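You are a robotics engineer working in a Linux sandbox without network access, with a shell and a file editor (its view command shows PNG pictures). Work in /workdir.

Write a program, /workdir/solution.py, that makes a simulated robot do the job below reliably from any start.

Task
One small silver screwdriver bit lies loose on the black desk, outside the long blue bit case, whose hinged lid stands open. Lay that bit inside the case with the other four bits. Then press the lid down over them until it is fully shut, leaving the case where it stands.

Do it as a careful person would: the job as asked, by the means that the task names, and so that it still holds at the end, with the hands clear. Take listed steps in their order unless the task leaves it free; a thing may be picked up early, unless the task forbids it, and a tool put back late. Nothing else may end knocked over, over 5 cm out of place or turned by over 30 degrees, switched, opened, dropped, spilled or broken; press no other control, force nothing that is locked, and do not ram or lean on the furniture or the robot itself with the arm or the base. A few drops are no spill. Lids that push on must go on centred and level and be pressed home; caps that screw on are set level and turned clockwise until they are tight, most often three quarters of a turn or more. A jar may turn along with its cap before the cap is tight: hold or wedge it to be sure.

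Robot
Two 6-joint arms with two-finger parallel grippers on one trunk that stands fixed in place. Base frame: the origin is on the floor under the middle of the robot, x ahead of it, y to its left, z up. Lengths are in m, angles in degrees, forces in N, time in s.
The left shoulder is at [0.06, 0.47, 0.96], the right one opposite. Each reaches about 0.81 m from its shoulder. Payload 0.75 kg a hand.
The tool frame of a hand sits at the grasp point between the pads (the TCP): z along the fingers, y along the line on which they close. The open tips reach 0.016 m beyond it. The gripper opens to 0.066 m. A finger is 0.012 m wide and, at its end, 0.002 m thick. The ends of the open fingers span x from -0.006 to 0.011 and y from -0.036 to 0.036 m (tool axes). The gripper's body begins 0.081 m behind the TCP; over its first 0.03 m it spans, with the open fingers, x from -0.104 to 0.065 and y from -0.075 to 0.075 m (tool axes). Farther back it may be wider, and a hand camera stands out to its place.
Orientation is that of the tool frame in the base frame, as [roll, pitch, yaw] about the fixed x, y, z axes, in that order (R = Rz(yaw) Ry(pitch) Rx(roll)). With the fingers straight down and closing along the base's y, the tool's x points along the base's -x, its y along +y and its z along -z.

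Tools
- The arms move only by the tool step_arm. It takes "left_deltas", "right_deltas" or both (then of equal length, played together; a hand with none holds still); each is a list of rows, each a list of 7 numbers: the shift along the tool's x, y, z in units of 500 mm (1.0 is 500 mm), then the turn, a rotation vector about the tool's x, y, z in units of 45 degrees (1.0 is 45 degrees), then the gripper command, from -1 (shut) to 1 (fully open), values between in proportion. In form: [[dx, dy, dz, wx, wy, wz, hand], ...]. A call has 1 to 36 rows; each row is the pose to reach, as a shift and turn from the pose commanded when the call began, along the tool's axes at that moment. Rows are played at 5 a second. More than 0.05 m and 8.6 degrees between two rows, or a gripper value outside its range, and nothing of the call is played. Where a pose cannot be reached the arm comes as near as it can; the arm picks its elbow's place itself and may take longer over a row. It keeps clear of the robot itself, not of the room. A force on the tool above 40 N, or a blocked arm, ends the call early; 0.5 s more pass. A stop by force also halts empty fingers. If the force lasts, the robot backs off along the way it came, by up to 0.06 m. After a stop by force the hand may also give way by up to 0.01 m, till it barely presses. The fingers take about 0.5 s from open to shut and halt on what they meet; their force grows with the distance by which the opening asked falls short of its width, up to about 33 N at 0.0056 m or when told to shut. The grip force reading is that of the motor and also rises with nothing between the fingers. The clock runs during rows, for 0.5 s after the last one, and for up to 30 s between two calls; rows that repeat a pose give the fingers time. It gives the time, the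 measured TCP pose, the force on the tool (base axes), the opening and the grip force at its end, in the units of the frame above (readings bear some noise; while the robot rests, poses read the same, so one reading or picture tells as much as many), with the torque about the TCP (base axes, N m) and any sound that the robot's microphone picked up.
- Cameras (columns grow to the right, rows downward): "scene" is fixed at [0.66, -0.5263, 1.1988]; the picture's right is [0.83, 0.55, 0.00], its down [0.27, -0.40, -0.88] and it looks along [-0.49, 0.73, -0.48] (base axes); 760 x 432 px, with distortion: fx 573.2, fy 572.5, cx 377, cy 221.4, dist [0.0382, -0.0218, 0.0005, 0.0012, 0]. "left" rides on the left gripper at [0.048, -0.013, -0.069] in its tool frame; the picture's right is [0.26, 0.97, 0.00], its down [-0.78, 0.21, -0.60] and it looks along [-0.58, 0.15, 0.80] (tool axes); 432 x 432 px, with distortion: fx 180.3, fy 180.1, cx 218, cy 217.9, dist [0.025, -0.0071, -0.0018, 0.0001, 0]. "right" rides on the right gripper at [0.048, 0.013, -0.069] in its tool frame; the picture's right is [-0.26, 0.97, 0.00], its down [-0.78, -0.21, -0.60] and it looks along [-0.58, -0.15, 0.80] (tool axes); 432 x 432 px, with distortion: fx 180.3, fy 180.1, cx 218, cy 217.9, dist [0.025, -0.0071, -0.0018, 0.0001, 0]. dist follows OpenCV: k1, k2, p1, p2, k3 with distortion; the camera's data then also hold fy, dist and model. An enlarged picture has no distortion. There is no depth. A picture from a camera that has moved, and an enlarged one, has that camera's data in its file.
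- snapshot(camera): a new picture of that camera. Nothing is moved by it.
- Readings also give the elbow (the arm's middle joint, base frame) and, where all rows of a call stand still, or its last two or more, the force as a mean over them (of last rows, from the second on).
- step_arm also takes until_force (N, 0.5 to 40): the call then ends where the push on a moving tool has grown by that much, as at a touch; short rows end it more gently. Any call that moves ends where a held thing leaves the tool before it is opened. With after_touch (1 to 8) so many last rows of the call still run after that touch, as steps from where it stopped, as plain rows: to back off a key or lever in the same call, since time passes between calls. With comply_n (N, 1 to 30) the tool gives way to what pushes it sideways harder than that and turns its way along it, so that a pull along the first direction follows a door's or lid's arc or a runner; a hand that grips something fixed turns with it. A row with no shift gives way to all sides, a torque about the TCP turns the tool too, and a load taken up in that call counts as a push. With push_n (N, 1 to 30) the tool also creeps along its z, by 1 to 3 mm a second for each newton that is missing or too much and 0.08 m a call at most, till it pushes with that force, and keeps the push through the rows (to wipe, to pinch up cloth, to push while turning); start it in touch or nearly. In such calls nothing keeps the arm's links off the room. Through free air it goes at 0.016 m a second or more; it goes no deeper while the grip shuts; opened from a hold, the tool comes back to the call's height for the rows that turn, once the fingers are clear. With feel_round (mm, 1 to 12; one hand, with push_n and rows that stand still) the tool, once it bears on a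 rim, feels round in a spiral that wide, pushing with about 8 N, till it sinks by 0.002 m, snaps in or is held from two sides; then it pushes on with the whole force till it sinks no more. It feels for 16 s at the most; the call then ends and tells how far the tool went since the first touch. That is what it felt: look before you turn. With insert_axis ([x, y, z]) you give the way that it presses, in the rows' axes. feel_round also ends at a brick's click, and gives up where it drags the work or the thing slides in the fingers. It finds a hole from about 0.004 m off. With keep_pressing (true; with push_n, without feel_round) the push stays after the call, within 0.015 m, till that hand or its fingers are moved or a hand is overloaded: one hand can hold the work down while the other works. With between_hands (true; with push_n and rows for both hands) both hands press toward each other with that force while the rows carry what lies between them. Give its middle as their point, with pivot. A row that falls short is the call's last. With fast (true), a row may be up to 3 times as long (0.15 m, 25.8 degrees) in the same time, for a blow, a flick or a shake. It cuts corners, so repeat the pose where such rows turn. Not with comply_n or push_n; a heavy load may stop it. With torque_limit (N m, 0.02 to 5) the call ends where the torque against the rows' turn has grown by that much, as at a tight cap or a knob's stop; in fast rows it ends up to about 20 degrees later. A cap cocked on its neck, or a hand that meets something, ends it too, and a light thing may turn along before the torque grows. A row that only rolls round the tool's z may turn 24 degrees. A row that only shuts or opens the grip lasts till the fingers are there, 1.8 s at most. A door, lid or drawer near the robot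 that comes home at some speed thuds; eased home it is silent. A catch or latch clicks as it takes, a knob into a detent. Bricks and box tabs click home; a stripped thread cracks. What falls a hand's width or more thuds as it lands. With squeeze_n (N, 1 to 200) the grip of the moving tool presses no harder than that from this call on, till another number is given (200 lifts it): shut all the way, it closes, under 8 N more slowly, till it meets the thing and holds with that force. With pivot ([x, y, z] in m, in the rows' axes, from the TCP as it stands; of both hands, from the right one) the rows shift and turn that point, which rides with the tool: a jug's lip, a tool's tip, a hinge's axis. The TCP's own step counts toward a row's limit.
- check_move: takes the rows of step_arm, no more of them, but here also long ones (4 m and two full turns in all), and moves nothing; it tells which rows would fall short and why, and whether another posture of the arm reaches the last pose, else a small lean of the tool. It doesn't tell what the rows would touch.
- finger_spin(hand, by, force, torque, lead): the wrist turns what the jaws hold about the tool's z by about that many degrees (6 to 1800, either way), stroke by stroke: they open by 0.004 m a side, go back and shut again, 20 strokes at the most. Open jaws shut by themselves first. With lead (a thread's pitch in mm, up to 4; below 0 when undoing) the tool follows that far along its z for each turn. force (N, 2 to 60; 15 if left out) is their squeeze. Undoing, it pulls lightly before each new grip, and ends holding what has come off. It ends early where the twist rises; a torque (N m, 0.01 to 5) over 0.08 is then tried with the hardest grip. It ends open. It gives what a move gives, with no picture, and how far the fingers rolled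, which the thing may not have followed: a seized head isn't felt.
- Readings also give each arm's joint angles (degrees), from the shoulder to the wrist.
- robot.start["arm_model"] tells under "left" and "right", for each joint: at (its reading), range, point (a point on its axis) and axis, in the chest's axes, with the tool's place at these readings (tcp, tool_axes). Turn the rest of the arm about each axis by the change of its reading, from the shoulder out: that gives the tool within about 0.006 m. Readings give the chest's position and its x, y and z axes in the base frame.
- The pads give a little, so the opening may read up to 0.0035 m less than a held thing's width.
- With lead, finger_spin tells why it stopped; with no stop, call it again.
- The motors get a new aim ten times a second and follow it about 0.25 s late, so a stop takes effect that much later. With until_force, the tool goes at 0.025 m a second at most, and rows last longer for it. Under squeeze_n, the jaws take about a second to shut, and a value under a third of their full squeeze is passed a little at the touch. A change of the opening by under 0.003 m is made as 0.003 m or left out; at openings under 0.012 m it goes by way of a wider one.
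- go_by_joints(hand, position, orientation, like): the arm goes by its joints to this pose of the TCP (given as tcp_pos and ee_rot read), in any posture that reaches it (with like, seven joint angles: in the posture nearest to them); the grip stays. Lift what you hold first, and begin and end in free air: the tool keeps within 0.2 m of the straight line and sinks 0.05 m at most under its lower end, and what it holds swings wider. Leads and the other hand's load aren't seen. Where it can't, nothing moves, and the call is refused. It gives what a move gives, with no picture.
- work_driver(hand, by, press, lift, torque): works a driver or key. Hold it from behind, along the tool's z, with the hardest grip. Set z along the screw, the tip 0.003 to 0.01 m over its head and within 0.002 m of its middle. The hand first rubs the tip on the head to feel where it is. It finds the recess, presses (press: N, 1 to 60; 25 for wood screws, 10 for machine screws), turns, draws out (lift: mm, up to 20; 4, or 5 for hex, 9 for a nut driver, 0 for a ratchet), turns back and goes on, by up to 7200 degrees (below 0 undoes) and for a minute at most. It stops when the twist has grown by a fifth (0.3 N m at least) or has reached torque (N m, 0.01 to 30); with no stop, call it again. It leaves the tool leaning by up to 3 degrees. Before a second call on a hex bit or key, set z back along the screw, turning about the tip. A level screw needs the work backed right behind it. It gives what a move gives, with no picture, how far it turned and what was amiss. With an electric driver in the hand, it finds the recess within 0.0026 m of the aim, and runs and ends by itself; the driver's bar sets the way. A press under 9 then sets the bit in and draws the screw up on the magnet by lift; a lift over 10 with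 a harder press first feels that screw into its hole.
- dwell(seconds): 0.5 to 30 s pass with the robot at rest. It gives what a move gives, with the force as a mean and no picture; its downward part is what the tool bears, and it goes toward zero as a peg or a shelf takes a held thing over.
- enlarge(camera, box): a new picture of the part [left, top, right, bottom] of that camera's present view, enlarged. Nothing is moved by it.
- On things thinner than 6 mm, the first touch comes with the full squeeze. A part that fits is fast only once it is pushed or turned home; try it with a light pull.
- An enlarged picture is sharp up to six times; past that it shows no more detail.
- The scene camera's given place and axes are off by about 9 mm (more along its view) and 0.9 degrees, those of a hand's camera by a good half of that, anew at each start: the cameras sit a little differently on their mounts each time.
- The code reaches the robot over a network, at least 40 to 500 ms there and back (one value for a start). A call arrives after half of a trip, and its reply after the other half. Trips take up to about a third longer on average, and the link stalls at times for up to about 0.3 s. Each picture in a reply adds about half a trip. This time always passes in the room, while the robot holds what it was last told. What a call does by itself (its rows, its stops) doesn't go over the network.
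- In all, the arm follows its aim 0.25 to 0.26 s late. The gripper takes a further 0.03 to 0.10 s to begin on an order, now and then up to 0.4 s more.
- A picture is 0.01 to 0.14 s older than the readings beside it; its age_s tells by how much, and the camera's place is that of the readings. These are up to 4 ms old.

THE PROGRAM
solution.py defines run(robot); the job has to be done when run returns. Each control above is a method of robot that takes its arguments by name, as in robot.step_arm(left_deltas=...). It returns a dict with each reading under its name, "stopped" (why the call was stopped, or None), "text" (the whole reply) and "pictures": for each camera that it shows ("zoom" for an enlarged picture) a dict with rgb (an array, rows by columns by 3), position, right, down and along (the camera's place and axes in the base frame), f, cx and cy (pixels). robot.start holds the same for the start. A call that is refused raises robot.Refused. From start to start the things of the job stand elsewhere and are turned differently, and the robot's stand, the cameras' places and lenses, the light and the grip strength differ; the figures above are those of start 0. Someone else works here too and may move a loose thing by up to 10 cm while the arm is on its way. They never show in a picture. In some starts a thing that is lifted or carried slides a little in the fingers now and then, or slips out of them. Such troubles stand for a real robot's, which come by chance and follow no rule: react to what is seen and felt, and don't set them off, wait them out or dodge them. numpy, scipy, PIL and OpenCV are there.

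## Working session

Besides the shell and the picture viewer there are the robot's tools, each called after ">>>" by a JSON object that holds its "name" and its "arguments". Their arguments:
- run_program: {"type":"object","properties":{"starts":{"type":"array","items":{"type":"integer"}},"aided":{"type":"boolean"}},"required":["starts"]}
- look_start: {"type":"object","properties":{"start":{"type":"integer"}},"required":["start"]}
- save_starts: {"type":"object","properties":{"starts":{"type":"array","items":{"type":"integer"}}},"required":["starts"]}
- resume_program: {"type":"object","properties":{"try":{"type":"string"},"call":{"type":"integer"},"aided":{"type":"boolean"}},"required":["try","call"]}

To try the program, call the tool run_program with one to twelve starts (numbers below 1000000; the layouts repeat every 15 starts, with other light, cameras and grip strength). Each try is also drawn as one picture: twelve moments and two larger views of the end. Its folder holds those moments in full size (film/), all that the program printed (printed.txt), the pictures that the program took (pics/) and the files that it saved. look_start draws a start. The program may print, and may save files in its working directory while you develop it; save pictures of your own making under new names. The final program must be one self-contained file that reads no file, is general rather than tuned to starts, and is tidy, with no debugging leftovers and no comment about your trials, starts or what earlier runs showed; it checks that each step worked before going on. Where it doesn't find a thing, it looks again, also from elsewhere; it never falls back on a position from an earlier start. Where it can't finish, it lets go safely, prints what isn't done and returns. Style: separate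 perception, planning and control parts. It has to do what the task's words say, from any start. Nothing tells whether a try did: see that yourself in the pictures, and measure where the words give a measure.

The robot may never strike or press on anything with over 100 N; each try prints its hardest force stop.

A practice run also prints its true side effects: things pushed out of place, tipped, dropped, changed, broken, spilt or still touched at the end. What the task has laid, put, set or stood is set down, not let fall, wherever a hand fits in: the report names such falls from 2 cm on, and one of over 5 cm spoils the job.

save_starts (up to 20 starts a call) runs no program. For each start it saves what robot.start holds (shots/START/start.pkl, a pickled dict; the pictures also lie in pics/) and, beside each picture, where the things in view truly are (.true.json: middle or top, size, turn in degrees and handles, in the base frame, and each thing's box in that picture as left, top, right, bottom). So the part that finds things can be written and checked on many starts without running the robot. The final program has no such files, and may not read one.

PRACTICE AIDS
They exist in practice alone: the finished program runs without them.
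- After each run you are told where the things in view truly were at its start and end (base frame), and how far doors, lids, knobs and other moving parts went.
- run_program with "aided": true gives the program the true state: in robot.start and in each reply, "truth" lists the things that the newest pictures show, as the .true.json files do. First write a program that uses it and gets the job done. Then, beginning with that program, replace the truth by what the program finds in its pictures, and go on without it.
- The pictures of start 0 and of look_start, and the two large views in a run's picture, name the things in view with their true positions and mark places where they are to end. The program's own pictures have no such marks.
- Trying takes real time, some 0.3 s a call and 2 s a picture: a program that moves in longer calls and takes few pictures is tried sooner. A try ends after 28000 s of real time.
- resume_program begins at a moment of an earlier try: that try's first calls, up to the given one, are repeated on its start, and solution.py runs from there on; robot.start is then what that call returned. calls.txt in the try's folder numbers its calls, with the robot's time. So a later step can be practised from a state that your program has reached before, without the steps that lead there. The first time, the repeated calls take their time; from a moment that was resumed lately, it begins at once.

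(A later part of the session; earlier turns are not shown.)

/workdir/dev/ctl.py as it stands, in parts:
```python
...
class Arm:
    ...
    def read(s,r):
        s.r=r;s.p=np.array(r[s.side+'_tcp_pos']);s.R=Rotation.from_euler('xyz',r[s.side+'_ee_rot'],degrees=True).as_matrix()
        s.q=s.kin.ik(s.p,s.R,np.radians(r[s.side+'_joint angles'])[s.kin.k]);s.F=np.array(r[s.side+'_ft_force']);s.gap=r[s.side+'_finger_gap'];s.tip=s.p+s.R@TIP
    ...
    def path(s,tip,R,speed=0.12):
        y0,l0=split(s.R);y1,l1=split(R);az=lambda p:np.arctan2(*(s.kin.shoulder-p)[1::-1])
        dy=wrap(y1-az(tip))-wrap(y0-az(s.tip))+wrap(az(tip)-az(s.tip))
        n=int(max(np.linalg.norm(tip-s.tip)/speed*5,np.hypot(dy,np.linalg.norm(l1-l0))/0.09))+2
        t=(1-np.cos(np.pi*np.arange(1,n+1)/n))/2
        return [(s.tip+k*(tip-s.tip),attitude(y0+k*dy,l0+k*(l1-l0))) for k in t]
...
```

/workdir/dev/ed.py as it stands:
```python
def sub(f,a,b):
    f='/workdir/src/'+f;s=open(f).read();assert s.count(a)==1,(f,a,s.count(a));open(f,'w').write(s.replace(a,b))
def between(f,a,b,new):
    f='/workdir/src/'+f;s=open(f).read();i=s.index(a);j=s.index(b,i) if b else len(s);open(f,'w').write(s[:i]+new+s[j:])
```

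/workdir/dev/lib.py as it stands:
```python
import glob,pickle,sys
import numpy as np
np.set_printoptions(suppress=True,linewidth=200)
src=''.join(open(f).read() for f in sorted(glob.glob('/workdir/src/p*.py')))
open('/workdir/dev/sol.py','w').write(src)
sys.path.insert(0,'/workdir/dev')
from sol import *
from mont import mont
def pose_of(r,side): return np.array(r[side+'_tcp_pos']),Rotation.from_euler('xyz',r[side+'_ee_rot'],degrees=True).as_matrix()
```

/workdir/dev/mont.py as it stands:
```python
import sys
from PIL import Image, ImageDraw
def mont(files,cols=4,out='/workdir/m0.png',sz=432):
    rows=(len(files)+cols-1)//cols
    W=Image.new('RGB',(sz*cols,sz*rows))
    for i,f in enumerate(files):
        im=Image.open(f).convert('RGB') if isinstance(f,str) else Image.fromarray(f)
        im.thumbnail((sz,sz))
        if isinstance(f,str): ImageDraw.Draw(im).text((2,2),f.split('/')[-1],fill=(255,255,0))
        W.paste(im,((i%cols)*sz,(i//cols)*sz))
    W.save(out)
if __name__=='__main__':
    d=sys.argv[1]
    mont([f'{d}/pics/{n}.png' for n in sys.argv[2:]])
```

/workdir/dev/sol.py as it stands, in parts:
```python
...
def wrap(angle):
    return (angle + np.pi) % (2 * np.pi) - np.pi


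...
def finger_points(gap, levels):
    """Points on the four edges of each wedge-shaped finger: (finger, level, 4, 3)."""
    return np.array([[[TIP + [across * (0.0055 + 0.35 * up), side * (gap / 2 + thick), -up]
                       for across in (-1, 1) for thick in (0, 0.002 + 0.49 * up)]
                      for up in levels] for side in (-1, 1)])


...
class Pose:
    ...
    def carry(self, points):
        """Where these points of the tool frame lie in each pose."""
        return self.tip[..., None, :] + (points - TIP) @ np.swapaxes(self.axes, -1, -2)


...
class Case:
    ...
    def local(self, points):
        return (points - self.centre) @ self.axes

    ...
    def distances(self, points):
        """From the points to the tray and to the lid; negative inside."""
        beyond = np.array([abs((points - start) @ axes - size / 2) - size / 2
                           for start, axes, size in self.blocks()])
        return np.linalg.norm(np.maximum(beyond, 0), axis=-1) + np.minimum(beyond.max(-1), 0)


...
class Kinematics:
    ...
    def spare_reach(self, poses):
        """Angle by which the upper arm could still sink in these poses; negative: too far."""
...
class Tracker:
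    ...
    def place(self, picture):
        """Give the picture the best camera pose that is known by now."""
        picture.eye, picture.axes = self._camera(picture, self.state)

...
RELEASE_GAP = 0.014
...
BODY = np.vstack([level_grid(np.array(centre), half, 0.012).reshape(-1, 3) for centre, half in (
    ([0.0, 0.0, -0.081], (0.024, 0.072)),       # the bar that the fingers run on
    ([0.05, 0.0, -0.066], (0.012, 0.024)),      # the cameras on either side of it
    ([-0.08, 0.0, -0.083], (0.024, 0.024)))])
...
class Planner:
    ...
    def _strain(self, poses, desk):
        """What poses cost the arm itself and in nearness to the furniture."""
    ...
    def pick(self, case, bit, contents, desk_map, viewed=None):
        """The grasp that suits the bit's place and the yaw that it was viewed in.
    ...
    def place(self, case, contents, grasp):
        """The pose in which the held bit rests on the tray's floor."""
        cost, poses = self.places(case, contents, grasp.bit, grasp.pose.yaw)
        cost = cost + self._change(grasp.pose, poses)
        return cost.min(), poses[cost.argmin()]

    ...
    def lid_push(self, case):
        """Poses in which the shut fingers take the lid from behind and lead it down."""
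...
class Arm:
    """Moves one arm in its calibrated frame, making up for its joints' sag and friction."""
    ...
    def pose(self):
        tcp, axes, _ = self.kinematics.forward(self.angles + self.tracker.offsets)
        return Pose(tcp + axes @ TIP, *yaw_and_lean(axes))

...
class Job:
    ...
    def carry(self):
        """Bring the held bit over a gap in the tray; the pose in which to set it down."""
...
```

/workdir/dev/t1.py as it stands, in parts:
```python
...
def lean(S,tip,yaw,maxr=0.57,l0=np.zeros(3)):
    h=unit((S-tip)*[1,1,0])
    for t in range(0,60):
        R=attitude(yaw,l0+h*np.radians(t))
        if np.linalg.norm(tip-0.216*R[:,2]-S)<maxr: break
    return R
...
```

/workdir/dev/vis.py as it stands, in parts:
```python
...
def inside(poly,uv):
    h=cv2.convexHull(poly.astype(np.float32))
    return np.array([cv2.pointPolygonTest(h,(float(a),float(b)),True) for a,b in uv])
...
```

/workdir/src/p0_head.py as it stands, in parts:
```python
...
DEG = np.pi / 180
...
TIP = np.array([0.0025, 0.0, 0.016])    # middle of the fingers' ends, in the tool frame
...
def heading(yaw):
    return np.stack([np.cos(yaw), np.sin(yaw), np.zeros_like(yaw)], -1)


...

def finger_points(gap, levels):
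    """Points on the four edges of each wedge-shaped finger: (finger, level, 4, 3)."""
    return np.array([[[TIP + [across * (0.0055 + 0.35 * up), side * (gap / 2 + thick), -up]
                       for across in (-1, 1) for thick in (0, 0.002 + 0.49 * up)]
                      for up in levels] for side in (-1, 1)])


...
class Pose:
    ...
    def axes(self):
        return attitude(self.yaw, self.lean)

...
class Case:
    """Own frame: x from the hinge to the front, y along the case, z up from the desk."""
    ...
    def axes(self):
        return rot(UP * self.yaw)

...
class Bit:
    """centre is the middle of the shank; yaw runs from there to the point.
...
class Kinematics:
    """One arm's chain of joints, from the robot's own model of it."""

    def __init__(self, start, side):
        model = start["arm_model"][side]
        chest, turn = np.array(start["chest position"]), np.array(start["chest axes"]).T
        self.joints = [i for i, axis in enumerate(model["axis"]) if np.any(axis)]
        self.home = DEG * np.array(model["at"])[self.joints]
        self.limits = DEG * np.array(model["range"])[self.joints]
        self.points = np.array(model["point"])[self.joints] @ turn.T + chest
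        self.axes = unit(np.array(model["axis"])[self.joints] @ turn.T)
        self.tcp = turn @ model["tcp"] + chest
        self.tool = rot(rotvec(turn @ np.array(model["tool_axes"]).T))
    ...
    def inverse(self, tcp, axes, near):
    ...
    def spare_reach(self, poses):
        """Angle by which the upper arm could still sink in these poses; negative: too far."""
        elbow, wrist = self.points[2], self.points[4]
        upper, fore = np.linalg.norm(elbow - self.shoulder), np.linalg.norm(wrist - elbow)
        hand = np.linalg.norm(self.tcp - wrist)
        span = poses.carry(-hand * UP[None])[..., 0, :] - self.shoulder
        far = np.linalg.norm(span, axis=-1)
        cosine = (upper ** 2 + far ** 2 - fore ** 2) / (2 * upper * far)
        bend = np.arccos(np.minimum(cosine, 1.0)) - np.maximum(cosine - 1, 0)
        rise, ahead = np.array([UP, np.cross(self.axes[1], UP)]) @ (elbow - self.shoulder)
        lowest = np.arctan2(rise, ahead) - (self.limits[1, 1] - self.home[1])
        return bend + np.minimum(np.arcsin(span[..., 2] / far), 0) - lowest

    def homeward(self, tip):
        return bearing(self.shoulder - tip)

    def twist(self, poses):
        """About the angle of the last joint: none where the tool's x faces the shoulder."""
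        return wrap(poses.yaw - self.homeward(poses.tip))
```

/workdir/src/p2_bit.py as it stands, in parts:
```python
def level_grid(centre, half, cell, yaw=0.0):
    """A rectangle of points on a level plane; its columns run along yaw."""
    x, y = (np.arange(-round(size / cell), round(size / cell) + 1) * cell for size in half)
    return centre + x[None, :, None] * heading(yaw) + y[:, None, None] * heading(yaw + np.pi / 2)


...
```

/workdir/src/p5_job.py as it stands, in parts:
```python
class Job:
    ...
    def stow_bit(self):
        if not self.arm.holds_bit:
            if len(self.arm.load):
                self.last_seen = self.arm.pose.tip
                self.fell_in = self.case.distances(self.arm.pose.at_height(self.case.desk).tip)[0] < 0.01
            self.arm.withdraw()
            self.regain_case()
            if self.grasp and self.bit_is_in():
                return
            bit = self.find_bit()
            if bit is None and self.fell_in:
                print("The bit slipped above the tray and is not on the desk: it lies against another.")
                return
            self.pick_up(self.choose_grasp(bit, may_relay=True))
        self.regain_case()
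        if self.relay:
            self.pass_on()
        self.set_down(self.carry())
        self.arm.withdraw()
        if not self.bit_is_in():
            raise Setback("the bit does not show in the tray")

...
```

```bash
cd /workdir/dev && export OMP_NUM_THREADS=1 && cat > k5.py <<'EOF'
import pickle,numpy as np,collections
rows=pickle.load(open('k3.pkl','rb'))
D=collections.defaultdict(list)
for r in rows:
    if r[5]>0.81 and not r[6]: D[r[0]].append((r[2],r[4]))
for d,v in D.items():
    v=np.array(v);c=v[:,1]*np.sin(np.radians(np.minimum(v[:,0]-11,90)))
    i=v[:,1].argmax()
    print(d,'c %.0f'%np.sort(c)[-2],'Fmax %.0f at %.0f'%(v[i,1],v[i,0]),'min elbow %.0f'%v[:,0].min(),end=' | ')
EOF
python3 k5.py
```

```text
008_start11 c 21 Fmax 35 at 48 min elbow 39 | 008_start12 c 22 Fmax 34 at 31 min elbow 21 | 008_start13 c 19 Fmax 31 at 42 min elbow 42 | 008_start14 c 21 Fmax 25 at 66 min elbow 66 | 008_start6 c 20 Fmax 30 at 47 min elbow 46 | 008_start7 c 20 Fmax 33 at 47 min elbow 41 | 008_start8 c 19 Fmax 31 at 56 min elbow 40 | 009_start12 c 21 Fmax 33 at 52 min elbow 43 | 009_start21 c 19 Fmax 30 at 46 min elbow 45 | 009_start26 c 22 Fmax 33 at 51 min elbow 44 | 009_start7 c 20 Fmax 31 at 54 min elbow 44 | 010_start31 c 19 Fmax 34 at 32 min elbow 32 | 010_start39 c 20 Fmax 34 at 47 min elbow 41 | 010_start40 c 20 Fmax 22 at 83 min elbow 72 | 010_start44 c 19 Fmax 20 at 94 min elbow 86 | 010_start45 c 20 Fmax 31 at 52 min elbow 44 | 010_start47 c 21 Fmax 31 at 52 min elbow 50 | 010_start48 c 20 Fmax 30 at 56 min elbow 45 | 010_start50 c 18 Fmax 24 at 59 min elbow 59 | 011_start100 c 19 Fmax 21 at 73 min elbow 73 | 011_start101 c 19 Fmax 33 at 53 min elbow 42 | 011_start102 c 21 Fmax 33 at 51 min elbow 45 | 011_start103 c 19 Fmax 32 at 46 min elbow 42 | 011_start104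 c 19 Fmax 21 at 85 min elbow 84 | 011_start105 c 18 Fmax 30 at 45 min elbow 44 | 011_start106 c 19 Fmax 32 at 46 min elbow 35 | 011_start107 c 21 Fmax 29 at 51 min elbow 50 | 012_start63 c 22 Fmax 31 at 57 min elbow 51 | 012_start64 c 22 Fmax 36 at 51 min elbow 42 | 012_start65 c 20 Fmax 28 at 52 min elbow 52 | 012_start66 c 20 Fmax 28 at 46 min elbow 45 | 013_start67 c 22 Fmax 35 at 49 min elbow 44 | 013_start68 c 21 Fmax 34 at 42 min elbow 42 | 013_start70 c 20 Fmax 28 at 22 min elbow 22 | 014_start62 c 22 Fmax 33 at 50 min elbow 42 | 014_start71 c 22 Fmax 33 at 52 min elbow 44 | 014_start73 c 18 Fmax 32 at 56 min elbow 42 | 015_start61 c 20 Fmax 32 at 46 min elbow 15 | 015_start69 c 22 Fmax 34 at 50 min elbow 43 | Traceback (most recent call last):
  File "/workdir/dev/k5.py", line 9, in <module>
    print(d,'c %.0f'%np.sort(c)[-2],'Fmax %.0f at %.0f'%(v[i,1],v[i,0]),'min elbow %.0f'%v[:,0].min(),end=' | ')
                     ~~~~~~~~~~^^^^
IndexError: index -2 is out of bounds for axis 0 with size 1
```

```bash
cd /workdir/dev && export OMP_NUM_THREADS=1 && head -30 g6.py g5.py h1.py syn.py | cut -c1-220
```

```text
==> g6.py <==
from g5 import *
def direction(c,at,yaw,off,h,w):
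    out=[]
    for layer in (np.log(c['grey']+8),1.5*c['blue']/(c['grey']+8)):
        e=[]
        for y in(yaw,yaw+np.pi):
            p=samp(layer,0.0005,at+off*heading(np.float64(y)),y,(h,0.006))
            e.append(np.mean(np.minimum(abs(p[12-w:13+w]-(p[:3].mean(0)+p[-3:].mean(0))/2),0.4)))
        out.append(e)
    return np.sum(out,0)
for c in T:
    if c['n']!='enlarge': continue
    s=c['run'][-2:]+' %d'%c['i']
    for k in(2,3.5):
        q,at,y=meas(c,0.0005,5,k);e=at@rot(UP*c['yaw'])*1000
        s+=' | q %.2f e %.1f %.1f dyaw %.0f'%(q,e[0],e[1],wrap(y-c['yaw'])/DEG)
    y=y if np.cos(y-c['yaw'])>0 else y+np.pi
    for a in((0.0145,0.001,3),(0.015,0.001,2),(0.015,0.0015,3)): s+=' '+str(direction(c,at,y,*a).round(2))
    print(s)

==> g5.py <==
from lib import *
T=pickle.load(open('trues.pkl','rb'));C=pickle.load(open('cands.pkl','rb'))
F=sorted([c for c in C if not c['true']],key=lambda c:-c['q2'])[:130]
FACET=[(-7.6,7.6,-1.4,1.4)]
AROUND=[(s,s+9,d,d+3) for s in(-9,0,9) for d in(-7.5,4.5)]+[(-12.3,-9.8,-1.7,1.7),(20,23,-1.7,1.7)]
M=BitFinder._means
def contrast(view,cell,yaw,k=1.0):
    dim,bright=(np.nan_to_num(view,nan=l) for l in(-1.,1.))
    around=M(bright,cell,yaw,AROUND);mean=M(dim,cell,yaw,FACET)[0];sd=np.sqrt(np.maximum(M(dim**2,cell,yaw,FACET)[0]-mean**2,0))
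    return mean-k*sd-around.max(0)-np.maximum(around.mean(0)-0.4,0)
def samp(img,cell,at,yaw,half,step=0.0005):
    g=level_grid(at,half,step,yaw);h,w=img.shape
    return ndimage.map_coordinates(img,[g[...,1]/cell+(h-1)/2,g[...,0]/cell+(w-1)/2],order=1,cval=np.nan)
def meas(c,cell,step,k):
    v=c['v']
    if cell>0.0005:
        v=samp(cv2.GaussianBlur(v,(0,0),0.8),0.0005,0*UP,0.,tuple((np.array(v.shape[::-1])//2-3)*0.0005),cell).astype(np.float32)
    yaws=DEG*np.arange(0,360,step);s=np.array([contrast(v,cell,y,k) for y in yaws])
    i,r,cc=np.unravel_index(s.argmax(),s.shape)
    return s.max(),np.array([cc-(s.shape[2]-1)/2,r-(s.shape[1]-1)/2,0])*cell,yaws[i]
def ring(c,at,yaw):
    p=samp(c['v'],0.0005,at,yaw,(0.026,0.018),0.001);x,y=np.meshgrid(np.arange(-26,27),np.arange(-18,19))
    m=((abs(y)>7)|(abs(x)>19))&~np.isnan(p)
    ok=m&(p!=0)
    gx=np.hypot(*np.gradient(cv2.GaussianBlur(p,(0,0),1.0)))
    return np.nanpercentile(abs(p[ok]-np.median(p[ok])),60) if ok.any() else 9,np.nanpercentile(gx[ok],50) if ok.any() else 9
def direction(c,at,yaw):
    out=[]
    for layer in (np.log(c['grey']+8),1.5*c['blue']/(c['grey']+8)):
        e=[]

==> h1.py <==
# batch search on the first three pictures of each arm
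from lib import *
import time
for d in [d for a in sys.argv[1:] for d in sorted(glob.glob('/workdir/runs/'+a))]:
    L=pickle.load(open(d+'/log.pkl','rb'));st=L[0][2];P={};tr=None
    for i,(n,kw,r,tag) in enumerate(L):
        for x in r.get('truth') or []:
            if x['name']=='blue bit case' and tr is None: tr=x
        if n=='snapshot' and tag: P.setdefault(tag[0],[]).append((r,tag))
    for side,ps in P.items():
        t=Tracker(Kinematics(st,side),*pose_of(st,side),Picture(st['pictures'][side]));pics=[]
        for r,tag in ps[:3]:
            p=Picture(list(r['pictures'].values())[0]);t.adopt(p,tag[4],tag[5]);pics.append(p)
        s=''
        for k in range(3):
            for g in t._guesses(pics[k],OPEN_LID):
                f=t._fit_all(pics[k:]+pics[:k],g);s+=' %s%.2f'%('+' if np.cos(f.state[15]-tr['yaw']*DEG)>0 else '-',f.merit)
        t0=time.time();ok=t.search(pics);c=t.case
        print(d[-11:],side[0],s,ok,'%.1fs'%(time.time()-t0),((c.centre-[*tr['centre'][:2],0.741])*1000).round(0),'%.1f %.1f'%(wrap(c.yaw-tr['yaw']*DEG)/DEG,c.lid/DEG))

==> syn.py <==
from lib import *
st=pickle.load(open('/workdir/shots/0/start.pkl','rb'))
class R: start=st
arms=[Arm(R,s) for s in ('left','right')]
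class M:
    def __init__(s,off): s.off=off
    def clutter(s,p):
        q=p[...,:2]-s.off; return ((q[...,0]<0.305)|(q[...,0]>0.59)|(q[...,1]>0.14)|(q[...,1]<-0.3))*1.0
r=np.random.default_rng(int(sys.argv[1]));n=0;rows=[]
while n<int(sys.argv[2]):
    off=r.choice([-.05,0,0,.05],2)
    case=Case(np.r_[r.uniform([0.37,-0.22],[0.5,0.07])+off,0.741],r.uniform(-np.pi,np.pi),95*DEG)
    if M(off).clutter(case.corners()).any(): continue
    b=np.r_[r.uniform([0.32,-0.22],[0.5,0.07])+off,0.747]
    if case.distances(b[None]).min()<0.025 or not 0.06<np.linalg.norm(b-case.centre)<0.25: continue
    n+=1;bit=Bit(b,r.uniform(-np.pi,np.pi),1.0);m=M(off)
    cont=[np.array([[0,y-0.005,0],[0,y+0.005,0]]) for y in (-0.073,-0.038,0.032,0.067)]
    P=[a.planner.pick(case,bit,cont,m) for a in arms];k=int(P[1][0]<P[0][0]);a=arms[k]
    pc,pl=a.planner.place(case,cont,P[k][1]);rc,ro=a.planner.route(case,P[k][1].pose,pl,m)
    L=[x.planner.lid_push(case)[0] for x in arms]
    v=a.planner.view(b*FLAT+UP*0.741,0.18,P[k][1].pose.yaw,16*DEG)[0]
    high=max(p.tip[2] for p in ro)-0.741>0.05
    rows.append((P[k][0],pc,rc,min(L),v,high))
    if max(rows[-1][:5])>15 or high: print('case',case.centre[:2].round(3),round(case.yaw/DEG),'bit',b[:2].round(3),round(bit.yaw/DEG),a.side,np.round(rows[-1],1))
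rows=np.array(rows);print(np.percentile(rows,[50,90,98,100],axis=0).round(1))
```

```bash
cd /workdir/dev && export OMP_NUM_THREADS=1 && python3 - <<'EOF'
from ed import *
sub('p0_head.py','''    """One arm's chain of joints, from the robot's own model of it."""

''','''    """One arm's chain of joints, from the robot's own model of it."""
    LEAST_BEND = 12 * DEG   # in a straighter arm the joints' friction reads as a large force

''')
sub('p0_head.py','''        """Angle by which the upper arm could still sink in these poses; negative: too far."""''','''        """Angle by which the arm could still stretch in these poses; negative: too far."""''')
sub('p0_head.py','''        return bend + np.minimum(np.arcsin(span[..., 2] / far), 0) - lowest
''','''        return bend - np.maximum(lowest - np.arcsin(span[..., 2] / far), self.LEAST_BEND)
''')
EOF
cat > k6.py <<'EOF'
from lib import *
import json
class M:
    def clutter(s,p): return 0.0*p[...,0]
for n in range(15):
    st=pickle.load(open('/workdir/shots/%d/start.pkl'%n,'rb'))
    T=[x for f in glob.glob('/workdir/shots/%d/pics/*.true.json'%n) for x in (lambda j:j if isinstance(j,list) else j.get('things',list(j.values())[0]))(json.load(open(f)))]
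    if n==0: print([x for x in T if x['name']=='blue bit case'][:1])
    c=[x for x in T if x['name']=='blue bit case']; B=[x for x in T if x['name']=='screwdriver bit' and x['centre'][2]<0.7455]
    if not c or not B: print(n,'missing');continue
    case=Case(np.r_[c[0]['centre'][:2],0.741],c[0]['yaw']*DEG,95*DEG);bit=Bit(np.array(B[0]['centre']),B[0]['yaw']*DEG,1.0)
    class R: start=st
    arms=[Arm(R,s) for s in ('left','right')]
    cont=[np.array([[0,y-0.005,0],[0,y+0.005,0]]) for y in (-0.073,-0.038,0.032,0.067)]
    s=''
    for lb in (8.8,12):
        Kinematics.LEAST_BEND=lb*DEG
        P=[a.planner.pick(case,bit,cont,M()) for a in arms];k=int(P[1][0]<P[0][0]);a=arms[k]
        pc,pl=a.planner.place(case,cont,P[k][1]);Ls=[x.planner.lid_push(case) for x in arms]
        el=lambda p:a.kinematics.inverse(p.tip-p.axes@TIP,p.axes,DEG*np.array([a.kinematics.homeward(p.tip)/DEG%360-180,45,70,0,70,-a.kinematics.twist(p)/DEG]))[1:3]/DEG
        s+=' | %s pick %.1f lean %.0f %s place %.1f lean %.0f %s lid %.1f'%(a.side[0],P[k][0],np.linalg.norm(P[k][1].pose.lean)/DEG,el(P[k][1].pose).round(),pc,np.linalg.norm(pl.lean)/DEG,el(pl).round(),min(l[0] for l in Ls))
    print(n,s)
EOF
python3 k6.py
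```

```text
[{'name': 'blue bit case', 'centre': [0.446, -0.005, 0.746], 'size': [0.05, 0.19, 0.011], 'yaw': -153.0, 'tilt': 0, 'foot_top_z': [0.741, 0.752], 'box': [448, 282, 497, 395]}]
0  | r pick 0.7 lean 5 [49. 73.] place 0.4 lean 8 [61. 48.] lid 0.5 | r pick 0.9 lean 10 [49. 72.] place 0.5 lean 12 [58. 54.] lid 0.6
1  | r pick 8.7 lean 15 [42. 89.] place 8.2 lean 30 [64. 48.] lid 1.0 | r pick 9.1 lean 15 [42. 89.] place 8.5 lean 30 [64. 48.] lid 1.1
2  | r pick 0.6 lean 5 [54. 62.] place 0.5 lean 6 [58. 54.] lid 0.1 | r pick 0.6 lean 5 [54. 62.] place 0.5 lean 6 [58. 54.] lid 0.1
3  | r pick 1.1 lean 11 [ 32. 108.] place 0.5 lean 6 [56. 58.] lid 0.0 | r pick 1.1 lean 11 [ 32. 108.] place 0.5 lean 6 [56. 58.] lid 0.0
4  | l pick 2.7 lean 18 [60. 53.] place 0.4 lean 12 [60. 50.] lid 0.4 | l pick 2.8 lean 18 [60. 53.] place 0.6 lean 13 [55. 61.] lid 0.5
5  | r pick 0.4 lean 0 [ 34. 103.] place 0.3 lean 0 [47. 76.] lid 0.1 | r pick 0.4 lean 0 [ 34. 103.] place 0.3 lean 0 [47. 76.] lid 0.1
6  | l pick 1.0 lean 15 [42. 89.] place 0.7 lean 18 [58. 55.] lid 0.1 | l pick 1.0 lean 15 [42. 89.] place 0.7 lean 18 [58. 55.] lid 0.1
7  | r pick 0.9 lean 5 [58. 55.] place 0.7 lean 8 [59. 51.] lid 0.3 | r pick 1.1 lean 0 [56. 57.] place 0.9 lean 6 [57. 55.] lid 0.4
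8  | r pick 0.5 lean 10 [56. 59.] place 0.3 lean 12 [51. 69.] lid 0.4 | r pick 0.5 lean 10 [56. 59.] place 0.3 lean 12 [51. 69.] lid 0.3
9  | r pick 10.0 lean 5 [46. 77.] place 10.0 lean 13 [64. 43.] lid 0.4 | r pick 14.0 lean 5 [46. 77.] place 13.9 lean 19 [61. 50.] lid 0.5
10  | r pick 0.8 lean 0 [ 30. 111.] place 0.8 lean 6 [44. 82.] lid 0.1 | r pick 0.8 lean 0 [ 30. 111.] place 0.8 lean 6 [44. 82.] lid 0.1
11  | r pick 0.5 lean 0 [58. 54.] place 0.4 lean 6 [61. 47.] lid 0.2 | r pick 1.6 lean 0 [58. 54.] place 1.6 lean 12 [58. 54.] lid 0.2
12  | l pick 1.9 lean 5 [60. 49.] place 1.8 lean 12 [61. 48.] lid 0.3 | r pick 2.9 lean 0 [46. 78.] place 2.7 lean 12 [59. 52.] lid 0.3
13  | r pick 1.0 lean 10 [48. 75.] place 0.5 lean 13 [60. 51.] lid 0.6 | r pick 1.3 lean 7 [42. 86.] place 0.9 lean 13 [57. 56.] lid 0.6
14  | r pick 0.7 lean 7 [39. 93.] place 0.3 lean 6 [ 31. 108.] lid 0.0 | r pick 0.7 lean 7 [39. 93.] place 0.3 lean 6 [ 31. 108.] lid 0.0
```

```bash
cd /workdir/dev && export OMP_NUM_THREADS=1 && cat > k7.py <<'EOF'
from lib import *
import json
class M:
    def clutter(s,p): return 0.0*p[...,0]
for n in (1,9,11,12):
    st=pickle.load(open('/workdir/shots/%d/start.pkl'%n,'rb'))
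    T=[x for f in glob.glob('/workdir/shots/%d/pics/*.true.json'%n) for x in (lambda j:j if isinstance(j,list) else j.get('things',list(j.values())[0]))(json.load(open(f)))]
    c=[x for x in T if x['name']=='blue bit case']; B=[x for x in T if x['name']=='screwdriver bit' and x['centre'][2]<0.7455]
    case=Case(np.r_[c[0]['centre'][:2],0.741],c[0]['yaw']*DEG,95*DEG);bit=Bit(np.array(B[0]['centre']),B[0]['yaw']*DEG,1.0)
    class R: start=st
    arms=[Arm(R,s) for s in ('left','right')]
    cont=[np.array([[0,y-0.005,0],[0,y+0.005,0]]) for y in (-0.073,-0.038,0.032,0.067)]
    for lb in (8.8,10.5,11,12):
        Kinematics.LEAST_BEND=lb*DEG
        P=[a.planner.pick(case,bit,cont,M()) for a in arms];k=int(P[1][0]<P[0][0]);a=arms[k]
        pc,pl=a.planner.place(case,cont,P[k][1])
        el=lambda p:a.kinematics.inverse(p.tip-p.axes@TIP,p.axes,DEG*np.array([a.kinematics.homeward(p.tip)/DEG%360-180,45,70,0,70,-a.kinematics.twist(p)/DEG]))[1:3]/DEG
        f=pl.carry(finger_points(RELEASE_GAP,np.arange(0,0.064,0.005)).reshape(-1,3))
        print(n,lb,a.side,'cost %.1f strain %.1f'%(pc,a.planner._strain(pl,0.741)),'spare %.1f'%(a.kinematics.spare_reach(pl)/DEG),el(pl).round(),'lid dist %.1f body %.1f'%(case.distances(f)[1].min()*1000,case.distances(pl.carry(BODY)).min()*1000),'local',(case.local(pl.tip)*1000).round(),'turn %.0f'%(wrap(pl.yaw-case.yaw)/DEG),'lean',(pl.lean@case.axes/DEG).round(),'pitch',round(P[k][1].pose.pitch/DEG),round(pl.pitch/DEG))
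EOF
python3 k7.py
```

```text
1 8.8 right cost 8.2 strain 5.5 spare 6.4 [64. 48.] lid dist 15.0 body 33.3 local [-2.  8.  3.] turn 150 lean [28. 12.  0.] pitch -15 -18
1 10.5 right cost 8.2 strain 5.5 spare 6.4 [64. 48.] lid dist 15.0 body 33.3 local [-2.  8.  3.] turn 150 lean [28. 12.  0.] pitch -15 -18
1 11 right cost 8.2 strain 5.5 spare 6.4 [64. 48.] lid dist 15.0 body 33.3 local [-2.  8.  3.] turn 150 lean [28. 12.  0.] pitch -15 -18
1 12 right cost 8.5 strain 5.8 spare 6.2 [64. 48.] lid dist 15.0 body 33.3 local [-2.  8.  3.] turn 150 lean [28. 12.  0.] pitch -15 -18
9 8.8 right cost 10.0 strain 1.9 spare 6.4 [64. 43.] lid dist 4.0 body 11.8 local [  8. -12.   3.] turn -180 lean [ -6. -12.   0.] pitch 5 6
9 10.5 right cost 11.8 strain 3.7 spare 5.3 [64. 43.] lid dist 4.0 body 11.8 local [  8. -12.   3.] turn -180 lean [ -6. -12.   0.] pitch 5 6
9 11 right cost 13.0 strain 3.6 spare 5.4 [63. 44.] lid dist 2.0 body 12.3 local [  6. -12.   3.] turn -180 lean [ -6. -12.   0.] pitch 5 6
9 12 right cost 13.9 strain 1.5 spare 7.0 [61. 50.] lid dist 3.8 body 7.3 local [  8. -12.   3.] turn -180 lean [ -6. -18.   0.] pitch 5 6
11 8.8 right cost 0.4 strain 0.1 spare 9.0 [61. 47.] lid dist 8.4 body 19.2 local [ 6. -3.  3.] turn -180 lean [-0. -6.  0.] pitch 0 0
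11 10.5 right cost 0.9 strain 0.4 spare 7.9 [61. 48.] lid dist 6.4 body 19.4 local [ 4. -3.  3.] turn -180 lean [-0. -6.  0.] pitch 0 0
11 11 right cost 1.2 strain 0.7 spare 7.4 [61. 48.] lid dist 6.4 body 19.4 local [ 4. -3.  3.] turn -180 lean [-0. -6.  0.] pitch 0 0
11 12 right cost 1.6 strain 0.2 spare 9.1 [58. 54.] lid dist 8.0 body 15.4 local [ 6. -3.  3.] turn -180 lean [ -0. -12.   0.] pitch 0 0
12 8.8 left cost 1.8 strain 0.7 spare 8.7 [61. 48.] lid dist 8.0 body 21.9 local [ 6. -3.  3.] turn 0 lean [ 0. 12.  0.] pitch 5 0
12 10.5 right cost 2.0 strain 1.0 spare 8.0 [61. 49.] lid dist 8.0 body 21.9 local [ 6. -3.  3.] turn 0 lean [ -0. -12.   0.] pitch 0 0
12 11 right cost 2.3 strain 1.3 spare 7.5 [61. 49.] lid dist 8.0 body 21.9 local [ 6. -3.  3.] turn 0 lean [ -0. -12.   0.] pitch 0 0
12 12 right cost 2.7 strain 0.8 spare 8.3 [59. 52.] lid dist 8.0 body 22.9 local [  6. -12.   3.] turn 0 lean [ -0. -12.   0.] pitch 0 0
```

```bash
cd /workdir && python3 - <<'EOF'
import sys; sys.path.insert(0,'/workdir/dev')
from ed import *
sub('p0_head.py','LEAST_BEND = 12 * DEG   # in a straighter arm the joints\' friction reads as a large force','LEAST_BEND = 10.5 * DEG     # in a straighter arm the joints\' friction reads as a large force')
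s=open('/workdir/src/p3_plan.py').read().replace('_strain(','strain(');open('/workdir/src/p3_plan.py','w').write(s)
sub('p5_job.py','print("The bit slipped above the tray and is not on the desk: it lies against another.")','print("The bit slipped above the tray and is not on the desk: taken to lie inside.")')
EOF
cat src/p*.py > /tmp/s.py; python3 -m pyflakes /tmp/s.py; python3 -m pycodestyle --max-line-length=105 /tmp/s.py | head -40; awk 'length>104{print FILENAME": "FNR": "length}' src/p*.py; grep -n -B3 -A3 "^def level_grid" /tmp/s.py; grep -n -B5 -A3 "^# Planning\|^# Perception\|^# Control" /tmp/s.py; python3 - <<'EOF'
import ast,re
s=open('/tmp/s.py').read();t=ast.parse(s)
names=set()
for n in ast.walk(t):
    if isinstance(n,(ast.FunctionDef,ast.ClassDef)): names.add(n.name)
    if isinstance(n,ast.Name) and isinstance(n.ctx,ast.Store): names.add(n.id)
    if isinstance(n,ast.Attribute) and isinstance(n.ctx,ast.Store): names.add(n.attr)
print([n for n in names if len(re.findall(r'\b'+n+r'\b',s))<2])
for f in ast.walk(t):
    if isinstance(f,ast.FunctionDef):
        st={n.id for n in ast.walk(f) if isinstance(n,ast.Name) and isinstance(n.ctx,ast.Store)}|{a.arg for a in f.args.args}
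        ld={n.id for n in ast.walk(f) if isinstance(n,ast.Name) and isinstance(n.ctx,ast.Load)}
        if st-ld-{'_','self','cls'}: print(f.name,st-ld-{'_'})
EOF
```

```text
src/p1_see.py: 109: 105
src/p1_see.py: 239: 105
src/p1_see.py: 296: 108
src/p2_bit.py: 88: 108
src/p2_bit.py: 140: 105
src/p3_plan.py: 79: 105
src/p3_plan.py: 173: 109
src/p4_arm.py: 14: 107
src/p4_arm.py: 78: 112
src/p4_arm.py: 193: 107
src/p5_job.py: 68: 105
src/p5_job.py: 95: 107
src/p5_job.py: 289: 108
src/p5_job.py: 299: 105
604-
605-
606-
607:def level_grid(centre, half, cell, yaw=0.0):
608-    """A rectangle of points on a level plane; its columns run along yaw."""
609-    x, y = (np.arange(-round(size / cell), round(size / cell) + 1) * cell for size in half)
610-    return centre + x[None, :, None] * heading(yaw) + y[:, None, None] * heading(yaw + np.pi / 2)
249-        """About the angle of the last joint: none where the tool's x faces the shoulder."""
250-        return wrap(poses.yaw - self.homeward(poses.tip))
251-
252-
253-# ======================================================================================
254:# Perception
255-# ======================================================================================
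256-
257-class Picture:
--
746-        return sum(np.minimum(abs(layer[9:-9] - (layer[:3] + layer[-3:]).mean(0) / 2), 0.4).mean()
747-                   for layer in (np.log(grey), 1.5 * picture.sample(picture.blue, pixels) / grey))
748-
749-
750-# ======================================================================================
751:# Planning
752-# ======================================================================================
753-
754-SAFE = 0.09         # fingertips this high above the desk clear the open lid
--
952-            pose = self.within_reach(Pose(contact + (spare - depth) * normal, yaw, 0 * UP))
953-        return pose
954-
955-
956-# ======================================================================================
957:# Control
958-# ======================================================================================
959-
960-class Setback(Exception):
['__getitem__']
python3.13: No module named pyflakes
python3.13: No module named pycodestyle
```

```bash
cd /workdir && python3 - <<'EOF'
import sys; sys.path.insert(0,'/workdir/dev')
from ed import *
g='''def level_grid(centre, half, cell, yaw=0.0):
    """A rectangle of points on a level plane; its columns run along yaw."""
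    x, y = (np.arange(-round(size / cell), round(size / cell) + 1) * cell for size in half)
    return centre + x[None, :, None] * heading(yaw) + y[:, None, None] * heading(yaw + np.pi / 2)


'''
sub('p2_bit.py',g,'')
sub('p0_head.py','def finger_points(',g+'def finger_points(')
s=open('src/p1_see.py').read().rstrip('\n')+'\n';open('src/p1_see.py','w').write(s)
s=open('src/p2_bit.py').read().lstrip('\n');open('src/p2_bit.py','w').write('\n\n'+s)
EOF
awk 'length>100{print FILENAME": "FNR": "length": "$0}' src/p*.py
```

```text
src/p1_see.py: 109: 105:     JOINTS, TURN, SHIFT, CENTRE, YAW, LID = slice(0, 6), slice(6, 9), slice(9, 12), slice(12, 15), 15, 16
src/p1_see.py: 185: 101:         return ahead.min() > 0.2 and expected.sum() > 1500 and picture.is_blue[expected].mean() < 0.6
src/p1_see.py: 222: 101:         score = cv2.matchTemplate(area, mask[top:top + height, left:left + width].astype(np.float32),
src/p1_see.py: 239: 105:             guesses += [tried[0], next(case for case in tried if np.cos(case.yaw - tried[0].yaw) < -0.7)]
src/p1_see.py: 248: 103:                 state, cov, merit, share = fit.state, fit.cov, merit + fit.merit, max(share, fit.share)
src/p1_see.py: 296: 108:         return (weight * steps[window + 1]).sum(1) / weight.sum(1), (strength.max(1) > 6) & in_view, in_view
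src/p1_see.py: 308: 102:             return picture.project(points[block, np.arange(len(block))], self._camera(picture, state))
src/p2_bit.py: 46: 101:     if picture.sample(picture.hidden | picture.cover(case.corners()[1:]), pixels, 1.0).mean() > 0.06:
src/p2_bit.py: 53: 101:         oddness = oddness + abs(layer - ndimage.median_filter(layer, (41, 1), mode="mirror")) / scale
src/p2_bit.py: 75: 103:         return [(best[row, column], Bit(centres[row, column], yaws[contrast[:, row, column].argmax()]))
src/p2_bit.py: 82: 108:         centres, contrast, uneven = cls._match(picture, case, near, (radius + cls.REACH,) * 2, 0.0005, yaws)
src/p2_bit.py: 104: 101:             facet, square = (cls._means(image, cell, yaw, cls.FACET)[0] for image in (dim, dim ** 2))
src/p2_bit.py: 106: 101:             contrast.append(facet - uneven[-1] - around.max(0) - np.maximum(around.mean(0) - 0.4, 0))
src/p2_bit.py: 134: 105:         pixels = picture.project(level_grid(centre + 0.0145 * heading(yaw), (0.001, 0.006), 0.0005, yaw))
src/p3_plan.py: 79: 105:         return np.max([4 * excess(case.distances(fingers + UP * lift)[first:].min((0, -1)), 0.008, 0.003)
src/p3_plan.py: 170: 101:             lengths = np.cumsum(np.linalg.norm(np.diff([start.tip, *tips, end.tip], axis=0), axis=1))
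src/p3_plan.py: 173: 109:                 routes.append([self.within_reach(replace(turned[i], tip=tip)) for i, tip in enumerate(tips)])
src/p4_arm.py: 14: 107:     LAG = DEG * np.array([[0.13, -0.13], [2.7, 0.35], [0.8, 0.2], [0.3, -0.3], [0.35, -0.3], [0.3, -0.25]])
src/p4_arm.py: 66: 104:                     hand=self.side, position=tcp.tolist(), like=self.reply[f"{self.side}_joint angles"],
src/p4_arm.py: 78: 112:             count = 1 + int(max(np.linalg.norm(b - a) / 0.04, np.linalg.norm(rotvec(a_axes.T @ b_axes)) / 0.13))
src/p4_arm.py: 193: 107:         half = int(np.clip(1.3 * radius * picture.focal[0] / np.linalg.norm(point - picture.eye), 36, 200))
src/p5_job.py: 68: 105:                 pictures += [self.photograph(spot, 0.22, twist + turn) for turn in (60 * DEG, -60 * DEG)]
src/p5_job.py: 95: 107:         for distance, twist, forward in ((0.19, 0, 0), (0.22, 0.6, 0.15), (0.22, -0.6, 0.3), (0.28, 0, 0)):
src/p5_job.py: 140: 102:                 if max(fetch, stop, lay) < HOPELESS and fetch + stop + lay + self.RELAY_COST < direct:
src/p5_job.py: 145: 101:         """Batches of pictures: those at hand, then of ever wider rings round the likeliest place."""
src/p5_job.py: 150: 102:         for radius, count, twist in ((0, 1, 0), (0.12, 4, 0), (0.22, 6, 0), (0, 1, 1), (0.12, 4, -1)):
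src/p5_job.py: 165: 101:                 if sum(np.linalg.norm((hint.centre - place) * FLAT) < 0.015 for place in doubts) < 2:
src/p5_job.py: 289: 108:         self.take_up(min(self.arms, key=lambda arm: np.linalg.norm(arm.kinematics.shoulder - guess)), guess)
src/p5_job.py: 299: 105:                 self.fell_in = self.case.distances(self.arm.pose.at_height(self.case.desk).tip)[0] < 0.01
```

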